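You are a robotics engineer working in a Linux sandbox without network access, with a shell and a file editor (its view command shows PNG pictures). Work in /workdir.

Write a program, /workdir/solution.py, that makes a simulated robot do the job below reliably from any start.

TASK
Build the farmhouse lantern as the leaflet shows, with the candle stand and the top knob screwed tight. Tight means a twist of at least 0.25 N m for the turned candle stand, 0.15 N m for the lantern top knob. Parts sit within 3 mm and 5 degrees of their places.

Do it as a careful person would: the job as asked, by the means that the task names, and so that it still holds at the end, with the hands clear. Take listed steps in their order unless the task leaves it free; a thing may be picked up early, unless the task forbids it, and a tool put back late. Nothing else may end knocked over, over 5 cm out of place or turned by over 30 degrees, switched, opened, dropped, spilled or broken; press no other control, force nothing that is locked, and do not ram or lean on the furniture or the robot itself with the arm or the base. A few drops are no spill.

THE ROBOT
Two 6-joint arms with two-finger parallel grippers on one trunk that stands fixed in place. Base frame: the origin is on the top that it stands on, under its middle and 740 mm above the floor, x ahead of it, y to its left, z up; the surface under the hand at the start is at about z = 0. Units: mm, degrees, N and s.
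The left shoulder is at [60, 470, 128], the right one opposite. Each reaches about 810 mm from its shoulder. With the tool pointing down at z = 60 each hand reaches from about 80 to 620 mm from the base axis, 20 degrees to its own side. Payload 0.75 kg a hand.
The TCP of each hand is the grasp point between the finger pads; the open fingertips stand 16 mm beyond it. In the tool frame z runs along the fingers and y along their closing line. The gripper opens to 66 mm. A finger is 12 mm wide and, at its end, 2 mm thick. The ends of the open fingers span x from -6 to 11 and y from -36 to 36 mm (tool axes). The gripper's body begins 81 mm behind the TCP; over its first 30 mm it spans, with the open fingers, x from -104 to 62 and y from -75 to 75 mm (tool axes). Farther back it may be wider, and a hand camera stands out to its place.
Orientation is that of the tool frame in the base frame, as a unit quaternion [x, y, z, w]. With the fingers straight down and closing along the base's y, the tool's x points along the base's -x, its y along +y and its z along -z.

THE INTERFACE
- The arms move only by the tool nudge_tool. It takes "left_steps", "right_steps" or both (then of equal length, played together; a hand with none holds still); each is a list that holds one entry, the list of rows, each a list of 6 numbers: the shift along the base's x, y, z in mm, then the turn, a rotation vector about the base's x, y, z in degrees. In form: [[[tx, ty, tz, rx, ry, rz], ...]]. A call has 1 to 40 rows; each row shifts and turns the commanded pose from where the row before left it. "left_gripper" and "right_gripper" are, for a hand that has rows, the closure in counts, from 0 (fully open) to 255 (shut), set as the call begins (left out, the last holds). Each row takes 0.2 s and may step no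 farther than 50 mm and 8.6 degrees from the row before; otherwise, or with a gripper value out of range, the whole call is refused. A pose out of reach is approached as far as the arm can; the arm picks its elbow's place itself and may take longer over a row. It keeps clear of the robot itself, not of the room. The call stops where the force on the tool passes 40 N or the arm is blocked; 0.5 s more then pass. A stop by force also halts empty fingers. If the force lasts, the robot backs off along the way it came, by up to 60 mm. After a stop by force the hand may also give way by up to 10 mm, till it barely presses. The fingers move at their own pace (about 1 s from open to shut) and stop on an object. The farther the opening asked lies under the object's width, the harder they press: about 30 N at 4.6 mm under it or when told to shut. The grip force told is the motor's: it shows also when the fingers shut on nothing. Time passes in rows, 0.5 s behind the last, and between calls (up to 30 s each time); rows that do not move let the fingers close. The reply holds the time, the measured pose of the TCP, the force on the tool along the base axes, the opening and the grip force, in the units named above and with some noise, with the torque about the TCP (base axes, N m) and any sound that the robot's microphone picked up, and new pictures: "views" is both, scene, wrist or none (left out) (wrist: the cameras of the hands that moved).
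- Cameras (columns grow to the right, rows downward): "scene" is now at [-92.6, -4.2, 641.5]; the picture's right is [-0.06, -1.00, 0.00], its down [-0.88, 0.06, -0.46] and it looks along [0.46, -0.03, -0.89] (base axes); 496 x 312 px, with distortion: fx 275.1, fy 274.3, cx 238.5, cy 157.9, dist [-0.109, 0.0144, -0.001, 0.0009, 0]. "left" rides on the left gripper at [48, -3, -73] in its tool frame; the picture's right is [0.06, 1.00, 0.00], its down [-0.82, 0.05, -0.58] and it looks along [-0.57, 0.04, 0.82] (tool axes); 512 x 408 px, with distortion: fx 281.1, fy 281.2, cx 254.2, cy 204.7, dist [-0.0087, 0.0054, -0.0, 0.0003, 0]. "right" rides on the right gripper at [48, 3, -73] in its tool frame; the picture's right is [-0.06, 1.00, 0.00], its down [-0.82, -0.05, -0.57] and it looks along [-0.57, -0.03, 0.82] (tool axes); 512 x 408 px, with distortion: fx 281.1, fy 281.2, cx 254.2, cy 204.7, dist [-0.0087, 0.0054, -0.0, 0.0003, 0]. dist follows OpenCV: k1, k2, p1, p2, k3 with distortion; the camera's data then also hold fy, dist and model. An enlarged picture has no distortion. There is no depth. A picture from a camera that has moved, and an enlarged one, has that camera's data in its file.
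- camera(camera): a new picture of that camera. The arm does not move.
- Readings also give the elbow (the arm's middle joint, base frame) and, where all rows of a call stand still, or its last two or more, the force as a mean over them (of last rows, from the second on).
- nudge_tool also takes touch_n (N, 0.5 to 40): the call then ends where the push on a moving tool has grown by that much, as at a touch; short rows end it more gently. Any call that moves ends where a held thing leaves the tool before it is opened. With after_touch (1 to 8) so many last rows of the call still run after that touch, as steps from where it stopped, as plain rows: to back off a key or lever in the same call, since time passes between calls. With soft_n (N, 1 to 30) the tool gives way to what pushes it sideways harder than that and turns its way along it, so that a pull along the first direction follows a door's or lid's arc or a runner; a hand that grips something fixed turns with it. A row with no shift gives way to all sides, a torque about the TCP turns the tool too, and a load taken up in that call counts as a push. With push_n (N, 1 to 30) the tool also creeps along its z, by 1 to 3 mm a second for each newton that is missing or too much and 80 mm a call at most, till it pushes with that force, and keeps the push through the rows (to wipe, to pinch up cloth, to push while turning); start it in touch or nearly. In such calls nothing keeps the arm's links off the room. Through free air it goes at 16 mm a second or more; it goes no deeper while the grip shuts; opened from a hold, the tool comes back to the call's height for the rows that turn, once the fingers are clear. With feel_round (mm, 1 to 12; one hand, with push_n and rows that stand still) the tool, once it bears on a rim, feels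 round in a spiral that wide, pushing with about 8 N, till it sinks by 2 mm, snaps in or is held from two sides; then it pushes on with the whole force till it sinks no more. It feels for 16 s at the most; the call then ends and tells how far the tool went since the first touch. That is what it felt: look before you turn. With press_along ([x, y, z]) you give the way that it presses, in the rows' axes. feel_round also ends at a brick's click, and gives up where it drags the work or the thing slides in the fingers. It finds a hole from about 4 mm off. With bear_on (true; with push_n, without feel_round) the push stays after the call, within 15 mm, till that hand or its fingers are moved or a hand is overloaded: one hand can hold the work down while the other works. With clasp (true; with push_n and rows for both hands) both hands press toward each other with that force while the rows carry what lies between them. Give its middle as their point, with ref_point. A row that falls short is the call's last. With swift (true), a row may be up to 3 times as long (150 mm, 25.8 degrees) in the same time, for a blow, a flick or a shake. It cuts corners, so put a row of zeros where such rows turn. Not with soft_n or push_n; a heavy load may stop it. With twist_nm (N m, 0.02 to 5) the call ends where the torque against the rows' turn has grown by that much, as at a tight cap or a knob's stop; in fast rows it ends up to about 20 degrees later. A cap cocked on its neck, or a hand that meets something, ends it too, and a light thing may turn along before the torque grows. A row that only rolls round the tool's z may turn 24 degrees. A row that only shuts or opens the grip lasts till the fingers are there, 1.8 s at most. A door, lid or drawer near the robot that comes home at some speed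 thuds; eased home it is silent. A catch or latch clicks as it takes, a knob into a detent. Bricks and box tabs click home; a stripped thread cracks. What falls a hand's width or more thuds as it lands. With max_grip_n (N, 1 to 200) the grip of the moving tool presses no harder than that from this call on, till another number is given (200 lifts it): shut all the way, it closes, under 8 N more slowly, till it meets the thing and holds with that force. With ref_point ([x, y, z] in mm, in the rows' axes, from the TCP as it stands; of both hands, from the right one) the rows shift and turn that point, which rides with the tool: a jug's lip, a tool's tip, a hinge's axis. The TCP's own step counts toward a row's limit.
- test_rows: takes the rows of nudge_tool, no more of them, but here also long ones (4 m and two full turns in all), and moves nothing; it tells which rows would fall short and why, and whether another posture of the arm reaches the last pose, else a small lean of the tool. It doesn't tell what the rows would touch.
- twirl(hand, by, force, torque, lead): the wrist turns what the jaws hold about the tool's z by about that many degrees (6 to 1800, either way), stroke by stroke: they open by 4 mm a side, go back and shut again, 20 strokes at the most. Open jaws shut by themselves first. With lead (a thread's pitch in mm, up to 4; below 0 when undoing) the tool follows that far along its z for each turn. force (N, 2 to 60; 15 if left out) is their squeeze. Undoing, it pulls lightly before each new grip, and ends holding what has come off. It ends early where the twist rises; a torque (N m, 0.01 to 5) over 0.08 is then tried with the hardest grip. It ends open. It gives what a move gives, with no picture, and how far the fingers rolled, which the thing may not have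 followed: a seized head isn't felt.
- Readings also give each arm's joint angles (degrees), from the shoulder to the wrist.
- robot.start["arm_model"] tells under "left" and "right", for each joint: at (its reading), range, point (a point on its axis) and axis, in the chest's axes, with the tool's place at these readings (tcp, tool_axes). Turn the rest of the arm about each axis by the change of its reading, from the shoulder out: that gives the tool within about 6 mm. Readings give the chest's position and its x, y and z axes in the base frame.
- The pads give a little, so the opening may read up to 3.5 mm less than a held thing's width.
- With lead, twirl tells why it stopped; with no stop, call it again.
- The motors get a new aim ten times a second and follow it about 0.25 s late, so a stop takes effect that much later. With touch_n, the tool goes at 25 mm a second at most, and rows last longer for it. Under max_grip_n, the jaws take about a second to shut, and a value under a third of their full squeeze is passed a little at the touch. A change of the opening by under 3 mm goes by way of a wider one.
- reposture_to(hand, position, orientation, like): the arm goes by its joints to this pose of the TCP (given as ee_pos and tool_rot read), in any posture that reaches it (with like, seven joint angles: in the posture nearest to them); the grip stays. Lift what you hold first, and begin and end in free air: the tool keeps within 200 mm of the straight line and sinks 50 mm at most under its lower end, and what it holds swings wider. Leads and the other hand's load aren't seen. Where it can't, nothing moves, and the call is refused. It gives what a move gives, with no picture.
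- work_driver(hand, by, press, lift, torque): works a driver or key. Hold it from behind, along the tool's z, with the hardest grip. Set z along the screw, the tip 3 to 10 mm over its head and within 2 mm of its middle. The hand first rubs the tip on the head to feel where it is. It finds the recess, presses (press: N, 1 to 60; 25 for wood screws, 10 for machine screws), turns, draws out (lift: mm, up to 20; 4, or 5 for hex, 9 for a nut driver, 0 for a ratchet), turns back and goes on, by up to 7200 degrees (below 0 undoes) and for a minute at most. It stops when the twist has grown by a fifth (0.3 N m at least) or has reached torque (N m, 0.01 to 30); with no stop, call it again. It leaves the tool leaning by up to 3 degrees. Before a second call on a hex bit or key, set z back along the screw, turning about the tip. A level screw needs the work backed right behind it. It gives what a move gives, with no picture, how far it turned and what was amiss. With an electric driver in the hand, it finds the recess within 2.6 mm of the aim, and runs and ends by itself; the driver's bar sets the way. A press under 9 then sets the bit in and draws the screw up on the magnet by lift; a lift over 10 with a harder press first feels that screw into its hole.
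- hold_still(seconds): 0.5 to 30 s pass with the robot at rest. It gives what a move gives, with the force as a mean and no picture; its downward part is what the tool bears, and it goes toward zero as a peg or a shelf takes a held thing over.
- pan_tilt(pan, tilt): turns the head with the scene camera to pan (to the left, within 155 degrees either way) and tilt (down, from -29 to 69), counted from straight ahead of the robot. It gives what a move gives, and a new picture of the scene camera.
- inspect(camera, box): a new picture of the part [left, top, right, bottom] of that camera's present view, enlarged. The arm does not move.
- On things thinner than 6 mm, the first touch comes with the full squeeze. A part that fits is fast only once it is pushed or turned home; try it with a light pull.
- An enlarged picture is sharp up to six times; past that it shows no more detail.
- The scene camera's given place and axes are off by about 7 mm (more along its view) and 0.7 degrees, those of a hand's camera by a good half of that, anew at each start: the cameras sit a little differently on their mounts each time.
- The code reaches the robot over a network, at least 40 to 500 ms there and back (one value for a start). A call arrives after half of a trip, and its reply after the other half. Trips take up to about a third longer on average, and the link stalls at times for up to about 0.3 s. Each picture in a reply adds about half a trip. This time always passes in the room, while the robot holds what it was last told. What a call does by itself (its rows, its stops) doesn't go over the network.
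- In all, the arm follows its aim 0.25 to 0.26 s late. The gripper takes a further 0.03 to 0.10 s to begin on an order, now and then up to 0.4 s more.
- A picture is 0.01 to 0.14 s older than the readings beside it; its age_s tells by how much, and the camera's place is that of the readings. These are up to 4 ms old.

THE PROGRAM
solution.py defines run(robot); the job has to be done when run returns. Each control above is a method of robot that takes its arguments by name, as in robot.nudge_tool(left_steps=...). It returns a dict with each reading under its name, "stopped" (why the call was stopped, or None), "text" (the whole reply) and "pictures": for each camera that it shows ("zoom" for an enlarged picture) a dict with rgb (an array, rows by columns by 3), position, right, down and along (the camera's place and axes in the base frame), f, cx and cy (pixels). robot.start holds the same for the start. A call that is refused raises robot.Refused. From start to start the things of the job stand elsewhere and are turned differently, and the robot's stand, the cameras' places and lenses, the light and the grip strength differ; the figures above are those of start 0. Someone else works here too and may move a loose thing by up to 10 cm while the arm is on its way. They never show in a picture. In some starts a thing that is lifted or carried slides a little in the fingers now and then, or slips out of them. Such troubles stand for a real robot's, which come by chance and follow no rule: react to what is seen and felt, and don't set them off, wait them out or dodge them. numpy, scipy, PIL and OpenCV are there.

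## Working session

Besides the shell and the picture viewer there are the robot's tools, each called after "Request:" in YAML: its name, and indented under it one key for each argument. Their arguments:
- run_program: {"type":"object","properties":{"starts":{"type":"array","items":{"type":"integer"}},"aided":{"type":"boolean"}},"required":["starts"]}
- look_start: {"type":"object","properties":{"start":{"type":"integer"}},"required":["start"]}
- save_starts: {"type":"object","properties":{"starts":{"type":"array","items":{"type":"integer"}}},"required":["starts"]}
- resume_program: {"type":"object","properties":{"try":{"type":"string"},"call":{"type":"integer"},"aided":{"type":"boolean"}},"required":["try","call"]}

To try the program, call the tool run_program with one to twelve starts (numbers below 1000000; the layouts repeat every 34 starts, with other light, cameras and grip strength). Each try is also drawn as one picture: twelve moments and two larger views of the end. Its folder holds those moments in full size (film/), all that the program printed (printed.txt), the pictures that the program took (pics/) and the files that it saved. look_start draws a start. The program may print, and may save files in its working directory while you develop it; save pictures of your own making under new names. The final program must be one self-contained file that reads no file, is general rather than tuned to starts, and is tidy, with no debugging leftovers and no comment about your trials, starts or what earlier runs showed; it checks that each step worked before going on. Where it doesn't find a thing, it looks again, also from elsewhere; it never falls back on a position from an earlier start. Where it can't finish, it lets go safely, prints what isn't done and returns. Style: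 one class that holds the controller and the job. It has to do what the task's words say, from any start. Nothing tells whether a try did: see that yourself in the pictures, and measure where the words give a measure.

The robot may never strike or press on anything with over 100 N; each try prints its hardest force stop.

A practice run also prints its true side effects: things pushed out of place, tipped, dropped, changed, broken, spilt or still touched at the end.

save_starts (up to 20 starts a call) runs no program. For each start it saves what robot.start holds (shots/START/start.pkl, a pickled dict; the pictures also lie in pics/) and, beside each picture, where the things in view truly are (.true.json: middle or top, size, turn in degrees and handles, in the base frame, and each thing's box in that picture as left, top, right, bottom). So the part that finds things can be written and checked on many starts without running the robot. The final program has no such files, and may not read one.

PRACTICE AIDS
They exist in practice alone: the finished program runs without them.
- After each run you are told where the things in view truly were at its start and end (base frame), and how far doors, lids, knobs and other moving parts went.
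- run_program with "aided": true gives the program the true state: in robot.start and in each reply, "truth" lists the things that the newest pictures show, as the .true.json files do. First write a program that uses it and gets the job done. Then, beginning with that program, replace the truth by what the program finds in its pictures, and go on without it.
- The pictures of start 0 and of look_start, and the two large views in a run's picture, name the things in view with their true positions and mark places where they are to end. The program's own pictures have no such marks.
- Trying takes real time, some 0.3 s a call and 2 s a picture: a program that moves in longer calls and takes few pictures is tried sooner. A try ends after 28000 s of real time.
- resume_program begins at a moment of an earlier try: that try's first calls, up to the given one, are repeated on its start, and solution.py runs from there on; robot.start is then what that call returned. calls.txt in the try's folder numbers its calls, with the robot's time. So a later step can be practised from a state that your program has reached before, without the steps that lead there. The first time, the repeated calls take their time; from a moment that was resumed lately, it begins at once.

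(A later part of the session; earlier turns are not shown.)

```bash
cd /workdir; sed -n 276,408p src/e_job.py
```

```text
        for pose in self.setbacks:
            near = np.linalg.norm(stages[0][..., :3, 3] - pose[:3, 3], axis=-1) < 120
            costs += 3 * near * np.exp(5 * ((stages[0][..., :3, :3] * pose[:3, :3]).sum(axis=(-2, -1)) - 3))
        gaps = np.full(costs.shape, float(SIGHT))
        for stage in joints:
            left = np.flatnonzero(np.isfinite(costs) & (gaps > 1))
            for part in np.array_split(left, len(left) // 200 + 1):
                if len(part):
                    gaps.flat[part] = np.minimum(gaps.flat[part], self.gaps(arm, stage.reshape(-1, 6)[part], opening, **room))
        return np.where(gaps > 1, costs + (np.maximum(12 - gaps, 0) / 5) ** 2, np.inf)

    def route(self, arm, goal, opening):
        """Corners of a free way from the present posture to the goal, by way of other postures where needed."""
        ends = np.array([arm.aim, goal])
        end_gaps, end_places = self.all_gaps(arm, ends, opening, True), arm.pose_at(ends)[:, :3, 3]

        def free(start, end, caution):
            joints = np.linspace(start, end, int(np.abs(end - start).max() / 2) + 2)
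            away = np.linalg.norm(arm.pose_at(joints)[:, None, :3, 3] - end_places, axis=2)
            needed = (np.minimum(end_gaps, 15 * caution) - 2 + 0.2 * caution * away[..., None]).min(axis=1)
            needed = np.minimum(needed, 15 + 10 * caution)
            return all((self.all_gaps(arm, joints[part], opening, True) >= needed[part]).all()
                       for part in (slice(first, None, 4) for first in (1, 3, 0, 2) if first < len(joints)))

        if end_gaps[1].min() < -4:
            raise Mishap(f"something is in the way of the {arm.name} arm")
        if free(*ends, 1.0):
            return ends
        exits = arm.joints_for(np.concatenate([shifted(backed(arm.pose_at(ends), back), rise * UP)
                                               for back in (0, 30, 70, 130) for rise in (0, 40, 100, 200) if back + rise]))
        exits = np.vstack([exits[arm.strain(exits) < 12], arm.home])
        exits = exits[self.gaps(arm, exits, opening, True) > end_gaps.min()]
        for spread, caution in ((0.5, 1.0), (1.0, 0.6), (1.5, 0.3)):
            between = ends[0] + self.random.random((120, 1)) * (ends[1] - ends[0]) - [0, 15 * spread, 0, 0, 0, 0]
            between += self.random.normal(size=(120, 6)) * [20, 20, 20, 20, 20, 15] * spread
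            between = between[arm.strain(between) < 6]
            nodes = np.vstack([ends, exits, between[self.gaps(arm, between, opening, True) > 17 + 10 * caution]])
            lengths = np.linalg.norm((nodes[:, None] - nodes) * [1.5, 1.5, 1.2, 0.6, 0.6, 0.4], axis=2) + 10
            tested = np.zeros(lengths.shape, bool)
            for _ in range(250):
                previous, way = dijkstra(lengths, indices=1, return_predecessors=True)[1], [0]
                while way[-1] != 1 and previous[way[-1]] >= 0:
                    way.append(previous[way[-1]])
                for a, b in zip(way, way[1:]):
                    if not tested[a, b] and not free(nodes[a], nodes[b], caution):
                        lengths[a, b] = lengths[b, a] = 0
                        break
                    tested[a, b] = tested[b, a] = True
                else:
                    if way[-1] == 1:
                        return nodes[way]
                    break
        raise Mishap(f"no free way for the {arm.name} arm")

    def travel(self, arm, goal, opening=None):
        """Takes an arm to a posture, clear of everything. First the other arm makes room, and the fingers are set."""
        other = self.arms[arm is self.left]
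        if goal is not arm.home and other.away:
            self.travel(other, other.home)
        if opening and abs(opening - arm.opening) > 1.5:
            if min(self.gaps(arm, arm.joints[None], width)[0] for width in np.linspace(arm.opening, opening, 4)) < 6:
                self.travel(arm, arm.home)
            self.drive({arm: [arm.aim] * int(abs(opening - arm.opening) / 14 + 1)}, opening)
        for _ in range(3):
            if self.drive({arm: arm.paced(self.route(arm, goal, opening or arm.opening), 0.8 if arm.load else 1.0)}):
                raise Mishap(f"the {arm.name} arm met something on its way")
            if np.abs(arm.joints - goal).max() < 15:
                return
        raise Mishap(f"the {arm.name} arm does not get there")

    # ------------------------------------------------------------ looking

    def picture(self, camera, points, margin=12.0):
        """An enlarged view of those of the points that the camera can see."""
        wide = {arm.camera: arm.lens for arm in self.arms}.get(camera, self.scene_lens)
        size, local = np.array(wide["rgb"].shape[1::-1]), apply(inverse(camera.pose), points)
        depth = np.maximum(local[:, 2:], 20)
        slopes = np.clip(local[:, :2] / depth, -1.1, 1.1)
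        squared = (slopes ** 2).sum(axis=1, keepdims=True)
        pixels = slopes * (1 + wide["dist"][0] * squared + wide["dist"][1] * squared ** 2) * wide["f"] + [wide["cx"], wide["cy"]]
        spare = margin * wide["f"] / depth
        low, high = np.clip((pixels - spare).min(axis=0), 0, size), np.clip((pixels + spare).max(axis=0), 0, size)
        half = size / 2 * max(((high - low) / size).max(), 1 / 6)
        middle = np.clip((low + high) / 2, half, size - half)
        reply = self.call("inspect", camera=camera.name, box=np.r_[middle - half, middle + half].round(1).tolist())
        return View(reply["pictures"]["zoom"], camera)

    def picture_of(self, camera, bodies, margin=12.0):
        return self.picture(camera, np.vstack([apply(body.pose, body.shape.corners) for body in bodies]), margin)

    def fit(self, pairs, free, **options):
        return fit(pairs, free, self.screens, **options)

    def fit_anew(self, pairs, free, **options):
        return fit_anew(pairs, free, self.screens, **options)

    def tiles(self):
        boxes = [[left, top, left + 145, top + 91] for top in (30, 105, 180) for left in (0, 117, 234, 351)]
        return [self.call("inspect", camera="scene", box=tile)["pictures"]["zoom"] for tile in boxes]

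    def ground(self, place):
        """The height of what a thing at this place stands on."""
        if np.linalg.norm((place - self.floor.place)[:2]) < 95:
            return FLOOR_TOP
        inside = [(np.abs(apply(inverse(tray.pose), place)[:2]) < [150, 130]).all() for tray in self.trays]
        return TRAY_BED if any(inside) else 0.0

    def likeness(self, outline):
        """How well a fitted outline and the colour within it match the body, from 0 to about 0.4."""
        view, body = outline.view, outline.body
        score = outline.strength * min(1.0, len(outline.points) / 30)
        if body.name in TINTS and view.camera.name in self.casts:
            *tint, leeway = TINTS[body.name]
            off = np.linalg.norm((view.tint(body) - self.casts[view.camera.name] - tint) * [1, 1, 0.3])
            score *= 1.2 / (1 + (off / leeway / (1 if view.camera.name == "scene" else 2)) ** 4)
            score *= min(1.0, view.contrast(body) / 0.5)
        return score

    def crowded(self, body):
        """Whether the body would stand where something else is. One that was lost may have fallen on low things."""
        points = apply(body.pose, body.shape.middle + (body.shape.cloud - body.shape.middle) * 0.5)
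        points = np.vstack([points, points * [1, 1, 0] + (self.ground(body.middle) + 7) * UP])
        low = self.trays + [self.floor] + [other for other in self.loose if other.name == "rib"]
        return any(other.shape.distance(apply(inverse(other.pose), points)).min() < -1
                   for other in self.bodies if other not in low or body.name not in self.lost)

    def room_at(self, places, without):
        """How far each of the places on the table is from everything else."""
        points = np.vstack([apply(body.pose, body.shape.cloud) for body in self.bodies if body not in without])
        return KDTree(points[:, :2]).query(places[:, :2])[0]

    def find(self, name, view, poses, area, spacing, rough=None, widths=(2.5, 1.2, 0.6)):
        """The likeness and the likeliest place of a thing that lies in the area, in one of the poses."""
```

```bash
cd /workdir; cat src/f_steps.py
```

```text
    # ------------------------------------------------------------ picking up

    def pick_costs(self, arm, body):
        """The cost of each grasp on the body."""
        hands = body.pose @ grasps(body.name)[0]
        costs = self.costs(arm, [hands, backed(hands, 30), backed(hands, STANDOFF)], opening_for(body.name, 9),
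                           close=[body] + self.built, ground=self.ground(body.middle))
        return costs + arm.strain(arm.joints_for(shifted(hands, 30 * UP))) / 2

    def put_costs(self, arm, body, seat, hands, pivots=()):
        """The cost of each grasp at a seat; also with the part pivoted between the pads by the given angles.

        The crown should not be hidden from the scene camera. Once it is held, it may be let go a little high."""
        hands = shifted(seat @ hands, LEEWAY * (body is arm.load) * UP)
        stages = [hands @ frame(PAD, rot_y(angle)) @ frame(-PAD) for angle in pivots]
        stages += [hands, backed(hands, 40), shifted(hands, (PARTS[body.name].clear + 12) * UP)]
        costs = self.costs(arm, stages, opening_for(body.name, 5), close=self.built, without=[body], ground=0)
        if len(self.ribs) == 4:
            sight = seat[:3, 3] + np.outer(range(10, 150, 15), unit(self.scene.place - seat[:3, 3]))
            gaps = hand_shape(PARTS[body.name].width).distance(apply(inverse(hands), sight).reshape(-1, 3))
            costs += np.clip(1 - gaps.reshape(costs.shape + (-1,)).min(axis=-1) / 4, 0, 1.5)
        return costs

    def best_carry(self, body, seats):
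        """The cheapest way to take a body to one of the seats: cost, arm, grasp and seat."""
        best = (np.inf, None, None, None)
        hands, drawbacks = grasps(body.name)
        for arm in self.arms:
            picks = self.pick_costs(arm, body)
            kinds = np.flatnonzero(np.isfinite(picks).any(axis=0))
            for seat in seats if len(kinds) else ():
                puts = self.put_costs(arm, body, seat.pose, hands[:, kinds], (-5, 5) if body.name == "rib" else ())
                costs = (picks.min(axis=0) + drawbacks)[kinds] + 1.5 * puts.min(axis=0)
                kind = kinds[costs.argmin()]
                if costs.min() < best[0]:
                    best = (costs.min(), arm, hands[picks[:, kind].argmin(), kind], seat)
        return best

    def sight_part(self, arm, body, reach, earlier=()):
        """Measures a part from the hand that is about to take it, with any earlier views of it. Returns the view."""
        view, before = self.picture_of(arm.camera, [body], reach + 4), body.pose
        body.pivot = body.shape.middle
        outlines = self.fit_anew([(view, body)], {body: [reach, reach, 2.5, 0.5, 0.5, 4]}, reach=reach, tries=4)
        if outlines[0].support < 0.55 or outlines[0].strength < 0.04:
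            body.pose = before
            if body in self.loose:
                self.doubt(body)
            raise Mishap(f"the {body.name} is not where it was")
        view.camera = Node(arm.name, arm.camera.pose)
        if earlier:
            self.fit([(each, body) for each in (view, *earlier)], {body: [2, 2, 2, 0.5, 0.5, 2]}, widths=(1, 0.6, 0.35))
        return view

    def sight_load(self, arm, slips=SLIPS):
        """Looks how the part sits in the fingers, and tells whether it has slipped. Only a clearly better match counts."""
        body, held, scene, fits = arm.load, arm.load.local, Node("scene", self.scene.pose), []
        views = [self.picture_of(arm.camera, [body], 10), self.picture_of(scene, [body], 25)]
        slipped = promising(views, body, [body.nudged(slip) for slip in slips], self.screens, 2, 4)
        for pose, spread, favour in [(held, STEADY, 1.2)] + [(pose, IN_HAND, 1) for pose in (held, *slipped)]:
            body.local, scene.local = pose, self.scene.pose
            outlines = self.fit_anew([(view, body) for view in views], {body: spread, scene: LOCAL_SPREAD}, reach=3, tries=2)
            fits.append((favour * match(outlines), body.local))
        body.local = max(fits, key=lambda item: item[0])[1]
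        return np.linalg.norm(body.drift(held) / [9, 9, 9, 15, 15, 15]) > 1

    def clasp(self, arm, body, grasp):
        self.settle(arm, body.pose @ grasp, 1.5)
        self.grip(arm, 0)
        if not PARTS[body.name].width - 6 < arm.opening < PARTS[body.name].width + 3:
            raise Mishap(f"the fingers did not get hold of the {body.name}")

    def hold(self, arm, body, grasp):
        """Notes a part as the hand's load. The pads have centred it and turned it flat to themselves."""
        body.attach(arm.hand)
        along = unit(grasp[2, :3] * [1, 0, 1])
        body.pivot, body.axes = apply(grasp, PAD), np.c_[np.cross([0, 1, 0], along), [0, 1, 0], along]
        drift, body.local = body.drift(inverse(grasp)), inverse(grasp)
        body.nudge(drift * [1, 0, 1, 0, 1, 0])
        self.forget(body)
        self.loose.append(body)
        arm.load = body

    def pick(self, arm, body, grasp):
        """Takes hold of a loose part, if the grasp still suits it when it is seen from close by."""
        arm.bias, reckoned = np.zeros(6), body.middle
        self.travel(arm, arm.joints_for(backed(body.pose @ grasp, STANDOFF)), opening_for(body.name, 9))
        view = self.sight_part(arm, body, 20)
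        hands = shifted(body.pose @ grasp, np.outer([0, 1], reckoned - body.middle) * [1, 1, 0])
        room = {"close": self.bodies, "without": [body], "ground": self.ground(body.middle) - 3}
        if self.gaps(arm, arm.joints_for(hands), arm.opening, **room).max() < -12:
            raise Mishap(f"the {body.name} lies otherwise than it seemed")
        self.settle(arm, backed(body.pose @ grasp, 24), 2.5)
        self.sight_part(arm, body, 4, [view])
        self.clasp(arm, body, grasp)
        arm.source = body.pose
        self.hold(arm, body, grasp)

    def lift(self, arm):
        self.retreat(arm, 70 * UP)
        if self.sight_load(arm):
            raise Mishap(f"the {arm.load.name} has slid in the fingers")

    # ------------------------------------------------------------ putting in place

    def seats(self, name):
        """The places where a part may go next, each riding on what carries it."""
        part = PARTS[name]
        if name != "rib":
            return [Node(name, frame(part.seat * UP), parent=self.part(part.support))]
        seats = [Node(name, pose @ frame([MORTISE_RADIUS, 0, part.seat]), parent=self.floor)
                 for pose in turned(range(0, 360, 90))]
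        return [seat for seat in seats if all(np.linalg.norm(seat.place - rib.place) > 30 for rib in self.ribs)]

    def observe(self, arm, body, spread):
        """Measures the hand and a part against what has been built, with the hand's camera and the scene camera.

        Each look begins with everything as it ought to be, so that no error is carried on. Returns the part's outlines."""
        others = [other for other in self.built if other is not body]
        for other in others[1:]:
            other.local = other.rest
        arm.bias = np.zeros(6)
        arm.hand.pose, high = arm.pose_at(arm.joints), self.part("block")
        near = self.picture_of(arm.camera, [body], 8)
        wide = self.picture_of(arm.camera, [high] if high else [self.floor] + self.ribs, 20 if high else 6)
        scene = Node("scene", self.scene.pose)
        far = self.picture(scene, np.vstack([apply(body.pose, body.shape.corners), body.place - 40 * UP]), 25)
        free = {arm.hand: HAND_SPREAD, scene: LOCAL_SPREAD}
        free.update({other: WOBBLE[other.name] for other in others if other.name in WOBBLE})
        expected = {node: node.local for node in (*free, body)}
        plain = [other for other in others if other.name not in ("dish", "chimney", "ring")]
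        self.fit([(view, other) for view in (wide, far) for other in plain], free, widths=(4, 2.5, 1.2))
        arm.hand.axes = axes_along(body.middle - arm.camera.place)
        self.fit_anew([(near, body), (far, body)], {body: spread, arm.hand: [0.2, 0.2, 2, FIXED, FIXED, FIXED]}, reach=3)
        arm.hand.axes = np.eye(3)
        outlines = self.fit([(view, other) for other in others + [body] for view in (near, wide, far)],
                            {**free, body: spread}, widths=(1.5, 0.8, 0.4), expected=expected)
        arm.bias = step_between(expected[arm.hand], arm.hand.pose)
        return outlines[-3:]

    def holding(self, arm, seat, height, offset=(0, 0)):
        """The hand's pose that has its load that high over a seat."""
        return seat.pose @ frame([*offset, height]) @ inverse(arm.load.local)

    def hover(self, arm, seat, height, within, offset=(0, 0)):
        self.settle(arm, self.holding(arm, seat, height, offset), within, arm.load.local[:3, 3])

    def height_over(self, arm, seat):
        """Looks how high the load is over its seat. A slip along its axis is noted; a lean is left to its guide."""
        before = arm.load.local
        self.sight_load(arm, np.outer([-6, 6], np.eye(6)[2]))
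        arm.load.local = before @ frame(apply(inverse(before), arm.load.local[:3, 3]) * UP)
        return seat.locate(arm.load)[2]

    def lower(self, arm, seat, height, speed, offset):
        """Lowers the load toward that height over its seat, and tells the height that it has reached."""
        self.glide(arm, self.holding(arm, seat, height, offset), speed, pressing=True, touch_n=20)
        return self.height_over(arm, seat)

    def wiggle(self, arm, seat, height, offset):
        """Turns the load to and fro while it is aimed at that height, so that it slides down a chamfer."""
        poses = seat.pose @ frame([*offset, height], rot_z(4 * np.sin(np.arange(1, 17) * np.pi / 4)))
        self.drive({arm: arm.joints_for(poses @ inverse(arm.load.local))}, pressing=True)
        return self.height_over(arm, seat)

    def sink(self, arm, seat, height, enough, speed, offset):
        """Lowers the load, with a wiggle where it stays higher than enough, and tells the height that it has reached."""
        reached = self.lower(arm, seat, height, speed, offset)
        return reached if reached < enough else self.wiggle(arm, seat, height - 2, offset)

    def approach(self, arm, seat):
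        """Brings the load over its seat, turned as suits the arm best; anew if it has slipped or the lantern has moved."""
        body, part = arm.load, PARTS[arm.load.name]
        turns = symmetries(body.name)
        arm.bias = np.zeros(6)
        for _ in range(4):
            costs = self.put_costs(arm, body, seat.pose, turns @ inverse(body.local))
            if not np.isfinite(costs).any():
                break
            seat.local = seat.local @ turns[costs.argmin()]
            goals = arm.joints_for(np.array([self.holding(arm, seat, part.clear + rise) for rise in (30, 21, 12)]))
            self.travel(arm, goals[np.isfinite(arm.strain(goals)).argmax()])
            if not self.sight_load(arm) and self.look_at_floor() < 6:
                self.observe(arm, body, IN_HAND)
                if part.clear > part.entry:
                    self.hover(arm, seat, part.clear + 7, 2.0)
                    self.observe(arm, body, IN_HAND)
                    self.hover(arm, seat, part.clear + 5, 1.5)
                    if self.glide(arm, self.holding(arm, seat, part.entry + 7), 0.15, touch_n=20):
                        raise Mishap(f"something is in the way of the {body.name}")
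                return
        raise Mishap(f"the {body.name} cannot be put in place as it is held")

    def push_home(self, arm, seat, offset=(0, 0)):
        """Takes the load down its guide, and tells the height that it has reached."""
        rest = resting_height(arm.load.name)
        return self.sink(arm, seat, rest - 5, rest + 2, 0.15, offset)

    def caught(self, arm):
        """Pulls lightly at the knob, and tells whether the roof comes along, as it does once the thread has caught."""
        roof, spread, start = self.part("roof"), [0.5, 0.5, 5, 1, 1, FIXED], arm.pose_at(arm.aim)
        before = self.glimpse(roof, spread)[2]
        self.glide(arm, shifted(arm.hand.pose, 7 * UP), 0.3)
        if self.glimpse(roof, spread)[2][2, 3] < before[2, 3] + 3:
            return False
        self.glide(arm, start, 0.06, pressing=True, touch_n=20)
        return True

    def enter(self, arm, seat):
        """Takes the load into its guide and down to where it rests. Where it sticks, it is eased and aimed anew.

        The hand's camera sees distance worst, so later tries aim nearer and farther."""
        body, part = arm.load, PARTS[arm.load.name]
        rest, height = resting_height(body.name), part.entry
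        deep_enough = rest + 1.7 if body.name in SCREWS else min(part.entry / 2, 12)
        for attempt, farther in enumerate((0, 0, 1.5, -1.5, 3, -3)):
            self.hover(arm, seat, height + 5, 2.0)
            if attempt:
                self.look_at_floor()
            self.observe(arm, body, IN_HAND)
            if not np.isfinite(self.put_costs(arm, body, seat.pose, inverse(body.local)[None])[0]):
                raise Mishap(f"the {body.name} has turned too far in the fingers")
            offset = -farther * unit(seat.locate(arm.camera)[:2])
            self.hover(arm, seat, height + 3, 1.0, offset)
            inside = height + 1 - 0.6 * part.probe
            height = self.sink(arm, seat, max(height - part.probe, rest - 5), inside, 0.06, offset)
            if height < inside:
                height = self.push_home(arm, seat, offset)
            if height > deep_enough or body.name == "knob":
                self.observe(arm, body, IN_HAND)
                height = min(seat.locate(body)[2], part.entry)
            if height < deep_enough and np.hypot(*seat.locate(body)[:2]) < (2.3 if body.name == "knob" else 6):
                return
            if body.name == "knob" and self.caught(arm):
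                return
            height = part.entry if height < deep_enough else height
            self.glide(arm, self.holding(arm, seat, height + 5, offset), 0.3)
        raise Mishap(f"the {body.name} does not go in")

    def release(self, arm, body, distance=40):
        arm.load = None
        self.grip(arm, opening_for(body.name, 5))
        self.retreat(arm, -distance * arm.hand.pose[:3, 2])

    def shows(self, arm, body):
        """Measures a part that is thought to be in the lantern, and tells whether it is there at all."""
        before = body.local
        outlines = self.observe(arm, body, [0.2, 0.2, 2, 1, 1, 1] if body.name == "rib" else [1, 1, 2, 2, 2, 1])
        if clarity(outlines) > (0.07 if body.shape.rough else 0.1):
            return True
        body.local = before
        return False

    def seated(self, body, seat, leeway=2.3):
        return seat.locate(body)[2] < resting_height(body.name) + leeway and lean_of(inverse(seat.pose) @ body.pose) < 4

    def install(self, body, seat, height=0.0):
        """Notes a part as resting on its seat, or as that high over it if that is higher."""
        body.attach(seat.parent)
        body.rest, body.pivot = shifted(seat.local, resting_height(body.name) * UP), 10 * UP
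        body.local = shifted(seat.local, max(height, resting_height(body.name)) * UP)
        self.forget(body)
        self.built.append(body)

    def leave(self, arm, seat):
        """Lets go of the load in its place. Where it stays high, the hand takes it again and works it down."""
        body, grasp = arm.load, inverse(arm.load.local)
        for leeway in (2.3, 3.0, 4.0):
            if not arm.load:
                self.clasp(arm, body, grasp)
                self.hold(arm, body, grasp)
                self.wiggle(arm, seat, resting_height(body.name) - 10, (0, 0))
            self.install(body, seat, seat.locate(body)[2] / 2)
            self.release(arm, body)
            if not self.shows(arm, body):
                break
            if self.seated(body, seat, leeway):
                body.local = body.rest
                return
        self.lose(body)
        raise Mishap(f"the {body.name} does not sit in its place")

    def guided(self, body, seat):
        """Whether the body is in the guide of that seat."""
        *across, height = seat.locate(body)
        return np.hypot(*across) < 4 and -15 < height < PARTS[body.name].entry - 2

    def put(self, arm, seat):
        """Puts the part that the hand has taken hold of in its place. It may be in its guide already."""
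        if self.guided(arm.load, seat):
            turns = seat.pose @ symmetries(arm.load.name)
            seat.pose = turns[(turns[:, :3, 0] @ arm.load.pose[:3, 0]).argmax()]
            self.push_home(arm, seat)
        else:
            self.lift(arm)
            self.approach(arm, seat)
            self.enter(arm, seat)
        self.leave(arm, seat)

    def spots(self, body, count):
        """Free places on the table, well apart and handy for both arms, at which a part may be set down."""
        places = box(range(130, 470, 30), range(-420, 421, 30), [0])
        room = self.room_at(places, [body])
        order = np.argsort(np.linalg.norm(places - [250, 0, 0], axis=1) - 3 * np.minimum(room - body.size, 60))
        chosen = []
        for place in places[order[room[order] > body.size + 10]]:
            if len(chosen) < count and all(np.linalg.norm(place - other) > 100 for other in chosen):
                chosen.append(place)
        poses = rests(body.name)
        return [shifted(poses[len(poses) // 2], place + self.ground(place) * UP) for place in chosen]

    def set_down(self, arm, poses):
        """Puts the load down on the table, in the first of these poses of it that the hand can give it."""
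        body = arm.load
        for rise, pose in itertools.product((0, LEEWAY, 3 * LEEWAY), poses):
            hands = shifted(pose, rise * UP) @ symmetries(body.name) @ inverse(body.local)
            costs = self.costs(arm, [hands, backed(hands, 40), shifted(hands, 30 * UP)], opening_for(body.name, 5),
                               close=[body], ground=self.ground(apply(pose, body.shape.middle)) - 1.5)
            if np.isfinite(costs).any():
                break
        else:
            raise Mishap(f"the {body.name} cannot be set down")
        hand = hands[costs.argmin()]
        pose = shifted(hand @ body.local, -rise * UP)
        self.travel(arm, arm.joints_for(shifted(hand, 30 * UP)))
        self.settle(arm, shifted(hand, 12 * UP), 3)
        self.glide(arm, shifted(hand, -2 * UP), 0.2, pressing=True)
        body.attach(None)
        body.pose = pose
        self.release(arm, body)

    def best_relay(self, body):
        """The cheapest way to a place on the table from which a part is easier to put in: cost, arm, grasp and place."""
        best, own = (np.inf, None, None, None), body.pose
        for pose in self.spots(body, 7):
            cost, arm, grasp, _ = self.best_carry(body, [Node(body.name, pose)])
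            if cost < best[0]:
                body.pose = pose
                cost += self.best_turn(body)[0] if body.name == "rib" else self.best_carry(body, self.seats(body.name))[0]
                body.pose = own
                best = min(best, (cost, arm, grasp, pose), key=lambda item: item[0])
        return best

    # ------------------------------------------------------------ turning

    def swing(self, arm, axis, angle, weight, speed, shift=np.zeros(3), **options):
        """Turns the hand clockwise about an upright axis that rides on it, while it presses down with that force.

        Tells whether it was stopped, and how far it has turned."""
        shares, start = np.linspace(0, 1, int(angle / 5) + 2), arm.pose_at(arm.aim)
        path = arm.joints_for(shifted(swung(start, apply(start, axis), -angle * shares), shares[:, None] * shift))
        fine = (np.abs(np.diff(path, axis=0, prepend=path[:1])) < 25) & (path > arm.LOW - 4) & (path < arm.HIGH + 4)
        path = path[np.logical_and.accumulate(fine.all(axis=1))]
        if len(path) < 2:
            return None, 0.0
        rows = arm.paced(path, speed)
        stopped = self.drive({arm: np.vstack([rows[:1], arm.bearing(rows, weight)])}, pressing=True, **options)
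        return stopped, angle * shares[np.abs(path - arm.joints).sum(axis=1).argmin()]

    def best_stroke(self, body, wanted):
        """The arm and the grasp that can turn a screwed part farthest toward the wanted angle, and how far that is."""
        hands = frame(PARTS[body.name].grip * UP, tool(0, np.arange(0, 81, 10))) @ frame(-PAD * UP)
        hands = turned(range(0, -360, -10))[:, None] @ hands
        poses, opening = body.pose @ hands, opening_for(body.name, 9)
        strokes = []
        for arm in self.arms:
            starts, costs = (self.costs(arm, [poses, backed(poses, 30)], opening, close=self.built, without=ignored)
                             for ignored in ([body], self.built))
            joints = arm.joints_for(poses)
            smooth = np.abs(np.roll(joints, -1, axis=0) - joints).max(axis=2) < 22
            for limit, fewest, drawback in ((3.5, 4, 0), (9, 2, 500)):
                for first, kind in np.argwhere(starts < limit):
                    run = np.roll(costs[:, kind], -first)
                    count = np.argmin(np.r_[(run[1:] < limit) & np.roll(smooth[:, kind], -first)[:-1], False])
                    angle = min(10 * count, wanted)
                    worth = angle - 10 * (run[:int(angle / 10) + 1].mean() + starts[first, kind]) - 5 * kind
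                    if count >= fewest:
                        strokes.append((worth - drawback, arm, hands[first, kind], angle))
        if not strokes:
            raise Mishap(f"no hand can turn the {body.name}")
        return max(strokes, key=lambda stroke: stroke[0])[1:]

    def take_to_turn(self, body, wanted):
        """Takes hold of a screwed part. Returns the arm, the part's axis in the hand, and how far the hand can turn."""
        arm, grasp, angle = self.best_stroke(body, wanted)
        seated = body.local
        try:
            self.travel(arm, arm.joints_for(backed(body.pose @ grasp, 30)), opening_for(body.name, 9))
            self.sight_part(arm, body, 5)
            self.clasp(arm, body, grasp)
            return arm, apply(inverse(arm.hand.pose), body.place) * [1, 0, 1], angle
        finally:
            body.local = seated

    def stroke(self, body, wanted):
        """Turns a screwed part on by one stroke, and pulls it further where it resists.

        Tells how far it turned freely, and whether it then held against the twist."""
        *_, twist, weight = SCREWS[body.name]
        arm, axis, angle = self.take_to_turn(body, wanted)
        before = self.floor.pose
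        stopped, angle = self.swing(arm, axis, angle - 12, weight, 1.3 if wanted > 90 else 0.5, twist_nm=twist)
        if stopped:
            self.swing(arm, axis, 20, weight, 0.25)
        self.release(arm, body, 30)
        self.look_at_floor()
        along = -step_between(before, self.floor.pose)[5]
        return max(angle - along, 0), bool(stopped) or along > 15

    def screw(self, body):
        """Screws a part down till it has gone the thread's length and holds against the twist in stroke after stroke."""
        name, thread, seat = body.name, SCREWS[body.name], frame(PARTS[body.name].seat * UP)
        firm = 0
        while firm < (2 if self.wound[name] > 0.8 * thread.turn else 6):
            angle, held = self.stroke(body, 90 if firm else 372)
            firm = held + firm * (held and angle < 45)
            self.wound[name] += max(angle, 10)
            body.local = body.rest = shifted(seat, thread.height * max(1 - self.wound[name] / thread.turn, 0) * UP)
            if self.wound[name] > 1.6 * thread.turn:
                break
        body.local = body.rest = seat
        if not self.shows(max(self.arms, key=lambda arm: arm.away), body) or body.local[2, 3] > seat[2, 3] + 2.5:
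            self.wound[name] = 0.5 * thread.turn
            raise Mishap(f"the {name} is not screwed down")
        body.local = seat
        self.tight.append(body)

    def berth(self):
        """A free place for the lantern, close to where it first stood, that the arms reach well."""
        places = self.site + np.array([radius * level(angle) for radius in (0, 14, 27, 40) for angle in range(0, 360, 20)])
        cramped = np.maximum(118 - self.room_at(places, self.built), 0)
        return places[(np.linalg.norm(places - HANDY, axis=1) + 5 * cramped).argmin()]

    def turn_floor(self, wanted):
        """Turns the lantern clockwise by its candle stand, which that keeps tight."""
        stand = self.part("stand")
        arm, axis, angle = self.take_to_turn(stand, wanted)
        before, shift = arm.hand.pose, np.clip(self.berth() - self.floor.place, -22, 22) * min(angle / 60, 1)
        self.swing(arm, axis, angle + 7, 1.0, 0.7, shift)
        self.floor.pose = frame(apply(arm.hand.pose, axis) * [1, 1, 0],
                                rot_z(step_between(before, arm.hand.pose)[5]) @ self.floor.pose[:3, :3])
        self.release(arm, stand, 45)
        self.look_at_floor()

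    def best_turn(self, rib):
        """The cost of putting a rib in, and how far the lantern should first be turned clockwise for that."""
        own, seats, costs = self.floor.pose, self.seats("rib"), {}
        for angle in range(0, 360, 15):
            if min(costs.values(), default=np.inf) > 2.5 + angle / 90:
                self.floor.pose = swung(own, own[:3, 3], [-angle])[0]
                costs[angle] = self.best_carry(rib, seats)[0] + 2 * (angle > 0) + angle / 90
        self.floor.pose = own
        return min((cost, angle) for angle, cost in costs.items())
```

```bash
cd /workdir; cat src/g_top.py; cat dev/x5.py; cat dev/harness.py
```

```text
    # ------------------------------------------------------------ checking and recovering

    def clear_hands(self):
        """Sets down what a hand holds, unless that is in its guide, and takes both arms out of the way."""
        for arm in self.arms:
            body = arm.load
            if body and any(self.guided(body, seat) for seat in self.seats(body.name)):
                self.lose(body)
                self.release(arm, body)
            elif body:
                if self.gaps(arm, arm.joints[None], arm.opening, True)[0] < 15:
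                    self.retreat(arm, (PARTS[body.name].clear + 15) * UP)
                self.sight_load(arm)
                self.set_down(arm, [arm.source] * (self.ground(arm.source[:3, 3]) < FLOOR_TOP) + self.spots(body, 9))
            elif arm.away and self.gaps(arm, arm.joints[None], arm.opening)[0] < 15:
                self.grip(arm, min(arm.opening + 12, 66))
                self.retreat(arm, -40 * arm.hand.pose[:3, 2])
        for arm in self.arms:
            if arm.away:
                self.travel(arm, arm.home)

    def glimpse(self, body, spread):
        """How clearly the scene camera shows a part in the lantern, how many points of its outline, and its pose."""
        view, known = self.picture_of(self.scene, [body], 10 + 2 * spread[2]), body.local
        outlines = self.fit_anew([(view, body)], {body: spread}, tries=10, scatter=spread)
        result, body.local = (clarity(outlines), len(outlines[0].points), body.local), known
        return result

    def examine(self, body):
        """Tells from close looks with the hands' cameras whether a part is in the lantern."""
        for arm in self.nearest_arms(body.middle):
            there = False
            for joints in varied(self.viewpoints(arm, body.middle, (15, 30, 45), (body.size + 130, body.size + 170)), 2):
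                arm.bias = np.zeros(6)
                self.travel(arm, joints, 66)
                if there := self.shows(arm, body):
                    break
            self.travel(arm, arm.home)
            if there:
                return True
        return False

    def review(self):
        """Checks that the parts which could have come out of the lantern again are still in their places."""
        self.look_at_floor()
        for body in self.built[:0:-1]:
            if self.part(KEEPERS[body.name]) or self.glimpse(body, [0.7, 0.7, 1, 0.7, 0.7, 0.7])[0] > 0.11:
                continue
            if not self.examine(body):
                self.lose(body)

    def search_seats(self, name):
        """Looks whether a part that was lost near the lantern has come to rest in its guide."""
        for seat in self.seats(name):
            if self.missing(name) and np.linalg.norm((self.lost.get(name, UP) - self.floor.place)[:2]) < 110:
                body = Node(name, seat.pose, SHAPES[name])
                self.install(body, seat)
                clear, count, body.local = self.glimpse(body, [0.7, 0.7, PARTS[name].entry / 3, 1, 1, 1])
                if (clear < 0.02 and count > 100) or not self.examine(body):
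                    self.forget(body)
                elif not self.seated(body, seat):
                    self.forget(body)
                    body.attach(None)
                    self.loose.append(body)

    def recover(self):
        """After a mishap: frees the hands, and finds out anew where everything is."""
        self.clear_hands()
        self.review()
        self.search_seats(self.undone()[0])
        self.resurvey()
        self.scout()

    # ------------------------------------------------------------ the job as a whole

    def undone(self):
        """The steps of the leaflet that are still to do, in their order."""
        done = collections.Counter(body.name for body in self.built if body.name not in SCREWS or body in self.tight)
        return [name for index, name in enumerate(STEPS) if done[name] < STEPS[:index + 1].count(name)]

    def work_on(self, name):
        """Takes a step of the leaflet, or prepares it."""
        if name in SCREWS and self.part(name):
            return self.screw(self.part(name))
        bodies = [body for body in self.loose if body.name == name]
        if not bodies:
            raise Mishap(f"the {name} was not found")
        bodies.sort(key=lambda body: np.linalg.norm(body.middle - self.floor.place))
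        costs = np.array([min(self.pick_costs(arm, body).min() for arm in self.arms) for body in bodies])
        body = bodies[np.argmax(costs <= costs.min() + 2)]
        self.look_at_floor()
        cost, angle = self.best_turn(body) if name == "rib" else (np.inf, 0)
        if angle and cost < AWKWARD + 4:
            return self.turn_floor(angle)
        carry = self.best_carry(body, self.seats(name))
        cost, arm, grasp, pose = self.best_relay(body) if carry[0] > AWKWARD else carry
        if cost + 4 < carry[0]:
            self.pick(arm, body, grasp)
            self.lift(arm)
            return self.set_down(arm, [pose])
        cost, arm, grasp, seat = carry
        if arm is None:
            self.doubt(body)
            raise Mishap(f"no hand can take the {name} to its place")
        self.pick(arm, body, grasp)
        return self.put(arm, seat)

    def assemble(self):
        """Works through the leaflet. A step that goes wrong is tried again, in another way where there is one."""
        rounds, mishap = collections.Counter(), None
        while steps := self.undone():
            rounds[len(steps)] += 1
            if rounds[len(steps)] > 12:
                raise mishap or Mishap(f"no headway is made with the {steps[0]}")
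            try:
                if mishap:
                    self.recover()
                    mishap = None
                for name in self.undone()[:1]:
                    self.work_on(name)
                if len(self.undone()) < len(steps):
                    self.setbacks, self.ghosts = [], []
                if not self.undone():
                    self.clear_hands()
                    self.review()
            except Mishap as trouble:
                mishap = trouble
                self.setbacks += [arm.hand.pose for arm in self.arms if arm.away]

    def prepare(self):
        """Surveys the table and calibrates the cameras and the arms; where that fails, with the head turned otherwise."""
        for pan, tilt in ((0, 58), (6, 54), (-6, 62)):
            try:
                self.survey(pan, tilt)
                self.calibrate_cameras()
                self.calibrate_arms()
                return self.scout()
            except Mishap as trouble:
                mishap = trouble
                self.clear_hands()
        raise mishap

    def build(self):
        try:
            self.prepare()
            self.assemble()
        except Mishap as mishap:
            print(f"Giving up: {mishap}. Not done: {', '.join(self.undone())}.")
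        with contextlib.suppress(Mishap):
            self.clear_hands()


def run(robot):
    LanternBuilder(robot).build()
def main(b):
    b.build(); print('undone',b.undone())

# ================================================================ development harness
import os, pickle, time, sys, glob, traceback, resource
np.set_printoptions(precision=1, suppress=True, linewidth=200)
CAP=3000
_NAMES={'lantern floor':'floor','small glass dish':'dish','flameless votive':'votive','glass chimney':'chimney','lantern rib':'rib','lantern crown block':'block','tin lantern roof':'roof','boxwood ring':'ring','large spacer bead':'bead','turned candle stand':'stand','lantern top knob':'knob','lantern rib tray':'tray','lantern parts tray':'tray','lantern leaflet':'leaflet'}
class _P(pickle.Pickler):
    def persistent_id(s,o):
        if isinstance(o,type) and o.__name__ in('Node','Arm','View'): return ('c',o.__name__)
        if isinstance(o,(Lathe,Solid)): return ('s',next((k for k,v in SHAPES.items() if v is o),None))
class _U(pickle.Unpickler):
    def persistent_load(s,p): return globals()[p[1]] if p[0]=='c' else SHAPES.get(p[1])
def _draw(view,outs):
    im=view.rgb.copy()
    for o in outs:
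        if not len(o.points): continue
        px=view.project(apply(o.body.pose,o.points))[0] if not hasattr(o,'px') else o.px
        for (u,v),w in zip(px,o.w): cv2.circle(im,(int(np.clip(u,-9,9999)*16),int(np.clip(v,-9,9999)*16)),11,(0,255,0) if w>.3 else (255,0,0),-1,cv2.LINE_AA,4)
    return im
class Tap:
    def __init__(s,robot,n=0):
        s.r=robot; s.start=robot.start; s.n=n; s.f=open('log.pkl','wb'); s.t=robot.start.get('time_s',0); s.truth={}; s.ov={}; s.last=robot.start
        s.out=open('trace.txt','w'); os.makedirs('ov',exist_ok=True); os.makedirs('st',exist_ok=True); s.dump('start',{},robot.start); s.t0=time.time(); s.b=None; s.m=[]; s.outs=[]
    def dump(s,name,k,r):
        q=dict(r); q['pictures']={c:{**p,'rgb':cv2.imencode('.png',p['rgb'],[cv2.IMWRITE_PNG_COMPRESSION,1])[1]} for c,p in r['pictures'].items()}
        pickle.dump((s.n,name,k,q),s.f); s.f.flush()
        seen={}
        for o in r.get('truth') or []: seen.setdefault(_NAMES.get(o['name'],o['name']),[]).append(o)
        s.truth.update(seen)
    def say(s,*a): print('%4d %5.0fs'%(s.n,s.t),*a,file=s.out,flush=True)
    def flush(s):
        for v,outs in s.ov.items(): cv2.imwrite('ov/%04d.jpg'%getattr(v,'n',s.n),_draw(v,list(outs.values())[-14:])[...,::-1],[cv2.IMWRITE_JPEG_QUALITY,92])
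        s.ov={}
    def __getattr__(s,name):
        if name=='Refused': return s.r.Refused
        def f(**k):
            if time.time()-s.t0>CAP: raise TimeoutError('cap')
            if name!='inspect' or len(s.ov)>6: s.flush()
            r=getattr(s.r,name)(**k); s.n+=1; s.t=r.get('time_s',s.t); s.dump(name,k,r)
            if 'left_ee_pos' in r: s.last=r
            extra=[l for l in r['text'].split('\n') if not l.startswith(('left','right','time_s','chest','head','truth'))]
            extra=[l for l in extra if l and not l.startswith('stops so far')]
            if name!='inspect' and (r['stopped'] or extra): s.say('   !!',name,'|'.join(extra).replace('; the commanded pose is now the measured one','')[:300])
            return r
        return f
_fit=fit
def fit(pairs,free,*a,**k):
    outs=_fit(pairs,free,*a,**k)
    if sys._getframe(1).f_code.co_name=='fit_anew' and len(a)>2 and a[2][0]>1: return outs
    for o in outs:
        if len(o.points):
            o.px=o.view.project(apply(o.body.pose,o.points))[0]; o.w=o.misses(.5)[1] if o.found is not None else np.zeros(len(o.px))
            TAP.ov.setdefault(o.view,{})[o.body]=o
    TAP.outs=outs
    return outs
_vinit=View.__init__
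def _vi(s,*a): _vinit(s,*a); s.n=TAP.n
View.__init__=_vi
def _short(a):
    if isinstance(a,(Arm,Node)): return a.name
    if isinstance(a,np.floating): return '%.2f'%a
    if isinstance(a,np.ndarray): return str(a[:3,3]) if a.shape==(4,4) else str(a) if a.size<=8 else 'arr'
    if isinstance(a,(list,tuple)): return '('+','.join(map(_short,a[:6]))+')'
    if isinstance(a,float): return '%.2f'%a
    if isinstance(a,(View,dict,Outline)): return '.'
    return str(a)[:30]
def _sup(): return ' '.join('%s:%s %.2f/%d'%(o.view.camera.name[0],o.body.name[:3],np.mean(o.w>.3),len(o.points)) for o in TAP.outs if len(o.points)>15)
def _true(b):
    "true offset of a body's box middle from the floor's axis, against the believed one"
    T=TAP.truth
    if b is None or b.name not in T or 'floor' not in T: return ''
    c=b.shape.corners; m=apply(b.pose,(c.min(0)+c.max(0))/2)-TAP.b.floor.place
    o=min(T[b.name],key=lambda o:np.linalg.norm(np.array(o['centre'])-np.array(T['floor'][0]['centre'])*[1,1,0]-m))
    return 'rel %s true %s tilt %.1f/%s yaw %s'%(m,np.array(o['centre'])-np.array(T['floor'][0]['centre'])*[1,1,0],lean_of(b.pose),o['tilt'],o['yaw'])
def _state(b,path):
    with open(path,'wb') as f: _P(f).dump({k:v for k,v in b.__dict__.items() if k!='robot'})
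def _trace(name,after=None):
    f=getattr(LanternBuilder,name,None)
    if f is None: return
    def g(s,*a,**k):
        t=time.process_time(); n=TAP.n; pre={x:x.local for x in s.bodies}
        if name in('scrutinise','observe','resurvey','sight_part','sight_load','review','work_on'): _state(s,'st/%04d.pkl'%n if name!='work_on' else 'st/w%04d.pkl'%n)
        try: r=f(s,*a,**k)
        except Mishap as e: TAP.say(name,*map(_short,a),'MISHAP',e,_sup() if name in('sight_part','look_at_floor') else ''); raise
        if name in('best_carry','best_turn') and sys._getframe(1).f_code.co_name in('best_turn','best_relay'): return r
        TAP.say(name,*map(_short,a[:4]),'->',_short(r) if r is not None and name not in('observe',) else '','[%d calls %.1fs]'%(TAP.n-n,time.process_time()-t),after(s,a,r,pre) if after else '')
        return r
    setattr(LanternBuilder,name,g)
def _mv(b,pre): return b.drift(pre[b]) if b in pre else ''
def _loose(s,*_): return ' '.join('%s%s/%.0f'%(x.name[:4],x.middle.round(),lean_of(x.pose)) for x in s.loose)+' MISSING '+str([n for n in PARTS if s.missing(n)])
_trace('travel',lambda s,a,r,p:a[0].joints)
_trace('settle',lambda s,a,r,p:step_between(a[1],a[0].hand.pose))
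_trace('sight_floor',lambda s,a,r,p:(step_between(a[0].hand.pose,r) if r is not None else '',_sup()))
_trace('sight_part',lambda s,a,r,p:'moved %s %s like %.2f'%(_mv(a[1],p),_sup(),s.likeness(TAP.outs[0])))
_trace('sight_load',lambda s,a,r,p:'moved %s %s w %.1f'%(_mv(a[0].load,p),_sup(),a[0].opening))
_trace('observe',lambda s,a,r,p:'agree %.2f clar %.2f bias %s body %s\n             %s\n             %s'%(agreement(r),clarity(r),a[0].bias,_mv(a[1],p),_sup(),_true(a[1])))
_trace('lower',lambda s,a,r,p:'xy %s F %s %s'%(apply(inverse(a[1].pose),a[0].load.place)[:2],a[0].force,_true(a[0].load)))
_trace('wiggle',lambda s,a,r,p:'xy %s F %s %s'%(apply(inverse(a[1].pose),a[0].load.place)[:2],a[0].force,_true(a[0].load)))
_trace('grip',lambda s,a,r,p:(a[0].opening,a[0].squeeze))
_trace('swing',lambda s,a,r,p:'%s %s F %s T %s'%(a[0].joints,a[0].hand.place,a[0].force,(a[0].torque*100).round()))
_trace('turn_floor',lambda s,a,r,p:'%s floor %s'%(_raw('stand'),_raw('floor')))
_trace('stroke',lambda s,a,r,p:'wound %.0f %s floor %s'%(s.wound[a[0].name],_raw(a[0].name),_raw('floor')))
_trace('look_at_floor',lambda s,a,r,p:'%s %.1f %s'%(s.floor.place[:2],heading_of(s.floor.pose[:3,0]),_sup()))
_trace('glimpse')
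_max=max
def max(*a,**k):
    r=_max(*a,**k)
    if sys._getframe(1).f_code.co_name=='scrutinise': TAP.fits=sorted(a[0],key=lambda i:-i[0])
    return r
_trace('scrutinise',lambda s,a,r,p:'%s lean %.0f head %.0f %s| %s'%(a[0].middle,lean_of(a[0].pose),heading_of(a[0].pose[:3,2]),' '.join('(w%.1f l%.0f a%.2f k%.2f)'%(f[0],lean_of(f[1]),f[2],f[3]) for f in getattr(TAP,'fits',[])[:4]),_raw(a[0].name)))
_trace('search',lambda s,a,r,p:'' if r[1] is None else '%s lean %.0f | %s'%(r[1].middle,lean_of(r[1].pose),_raw(a[1])))
_trace('seated',lambda s,a,r,p:'%s lean %.1f'%((inverse(a[1].pose)@a[0].pose)[:3,3],lean_of(inverse(a[1].pose)@a[0].pose)))
def _raw(n): return ' '.join('%s y%s t%s'%(o['centre'],o['yaw'],o['tilt']) for o in TAP.truth.get(n,[]))
for _n in('survey','resurvey','scout'): _trace(_n,_loose)
for _n in('best_carry','best_stroke','best_turn','best_relay','pick','put','screw','calibrate_cameras','clear_hands','set_down','shows','examine','review','search_seats','recover','lose','work_on'): _trace(_n)
def checkpoint(b,tag):
    _state(b,'ck_%04d.pkl'%TAP.n)
    TAP.say('==== CHECKPOINT',tag,'real %.0fs cpu %.0fs'%(time.time()-TAP.t0,time.process_time()))
_work=LanternBuilder.work_on
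def _w(b,name):
    n=len(b.undone()); _work(b,name)
    if len(b.undone())<n or name in SCREWS: checkpoint(b,name)
LanternBuilder.work_on=_w
def run(robot):
    global TAP
    TAP=Tap(robot,RESUME[1] if RESUME else 0)
    if RESUME:
        b=LanternBuilder.__new__(LanternBuilder); b.__dict__=_U(open('/workdir/runs/%s/ck_%04d.pkl'%RESUME,'rb')).load(); b.robot=TAP
        for a in b.arms: a.hand.shape=hand_shape(round(a.opening))
        if 'left_ee_pos' in robot.start:
            for a in b.arms:
                j=a.joints; a.read(robot.start)
                if np.abs(j-a.joints).max()>2.5: print('RESUME MISMATCH',j,a.joints); return
    else: b=LanternBuilder(TAP)
    TAP.b=b
    try: main(b)
    except Exception as e: print("EXC",repr(e)); TAP.say(traceback.format_exc()[-1500:])
    finally: TAP.flush(); TAP.say('END real %.0fs cpu %.0fs rss %.0f MB'%(time.time()-TAP.t0,time.process_time(),resource.getrusage(0).ru_maxrss/1024))
```

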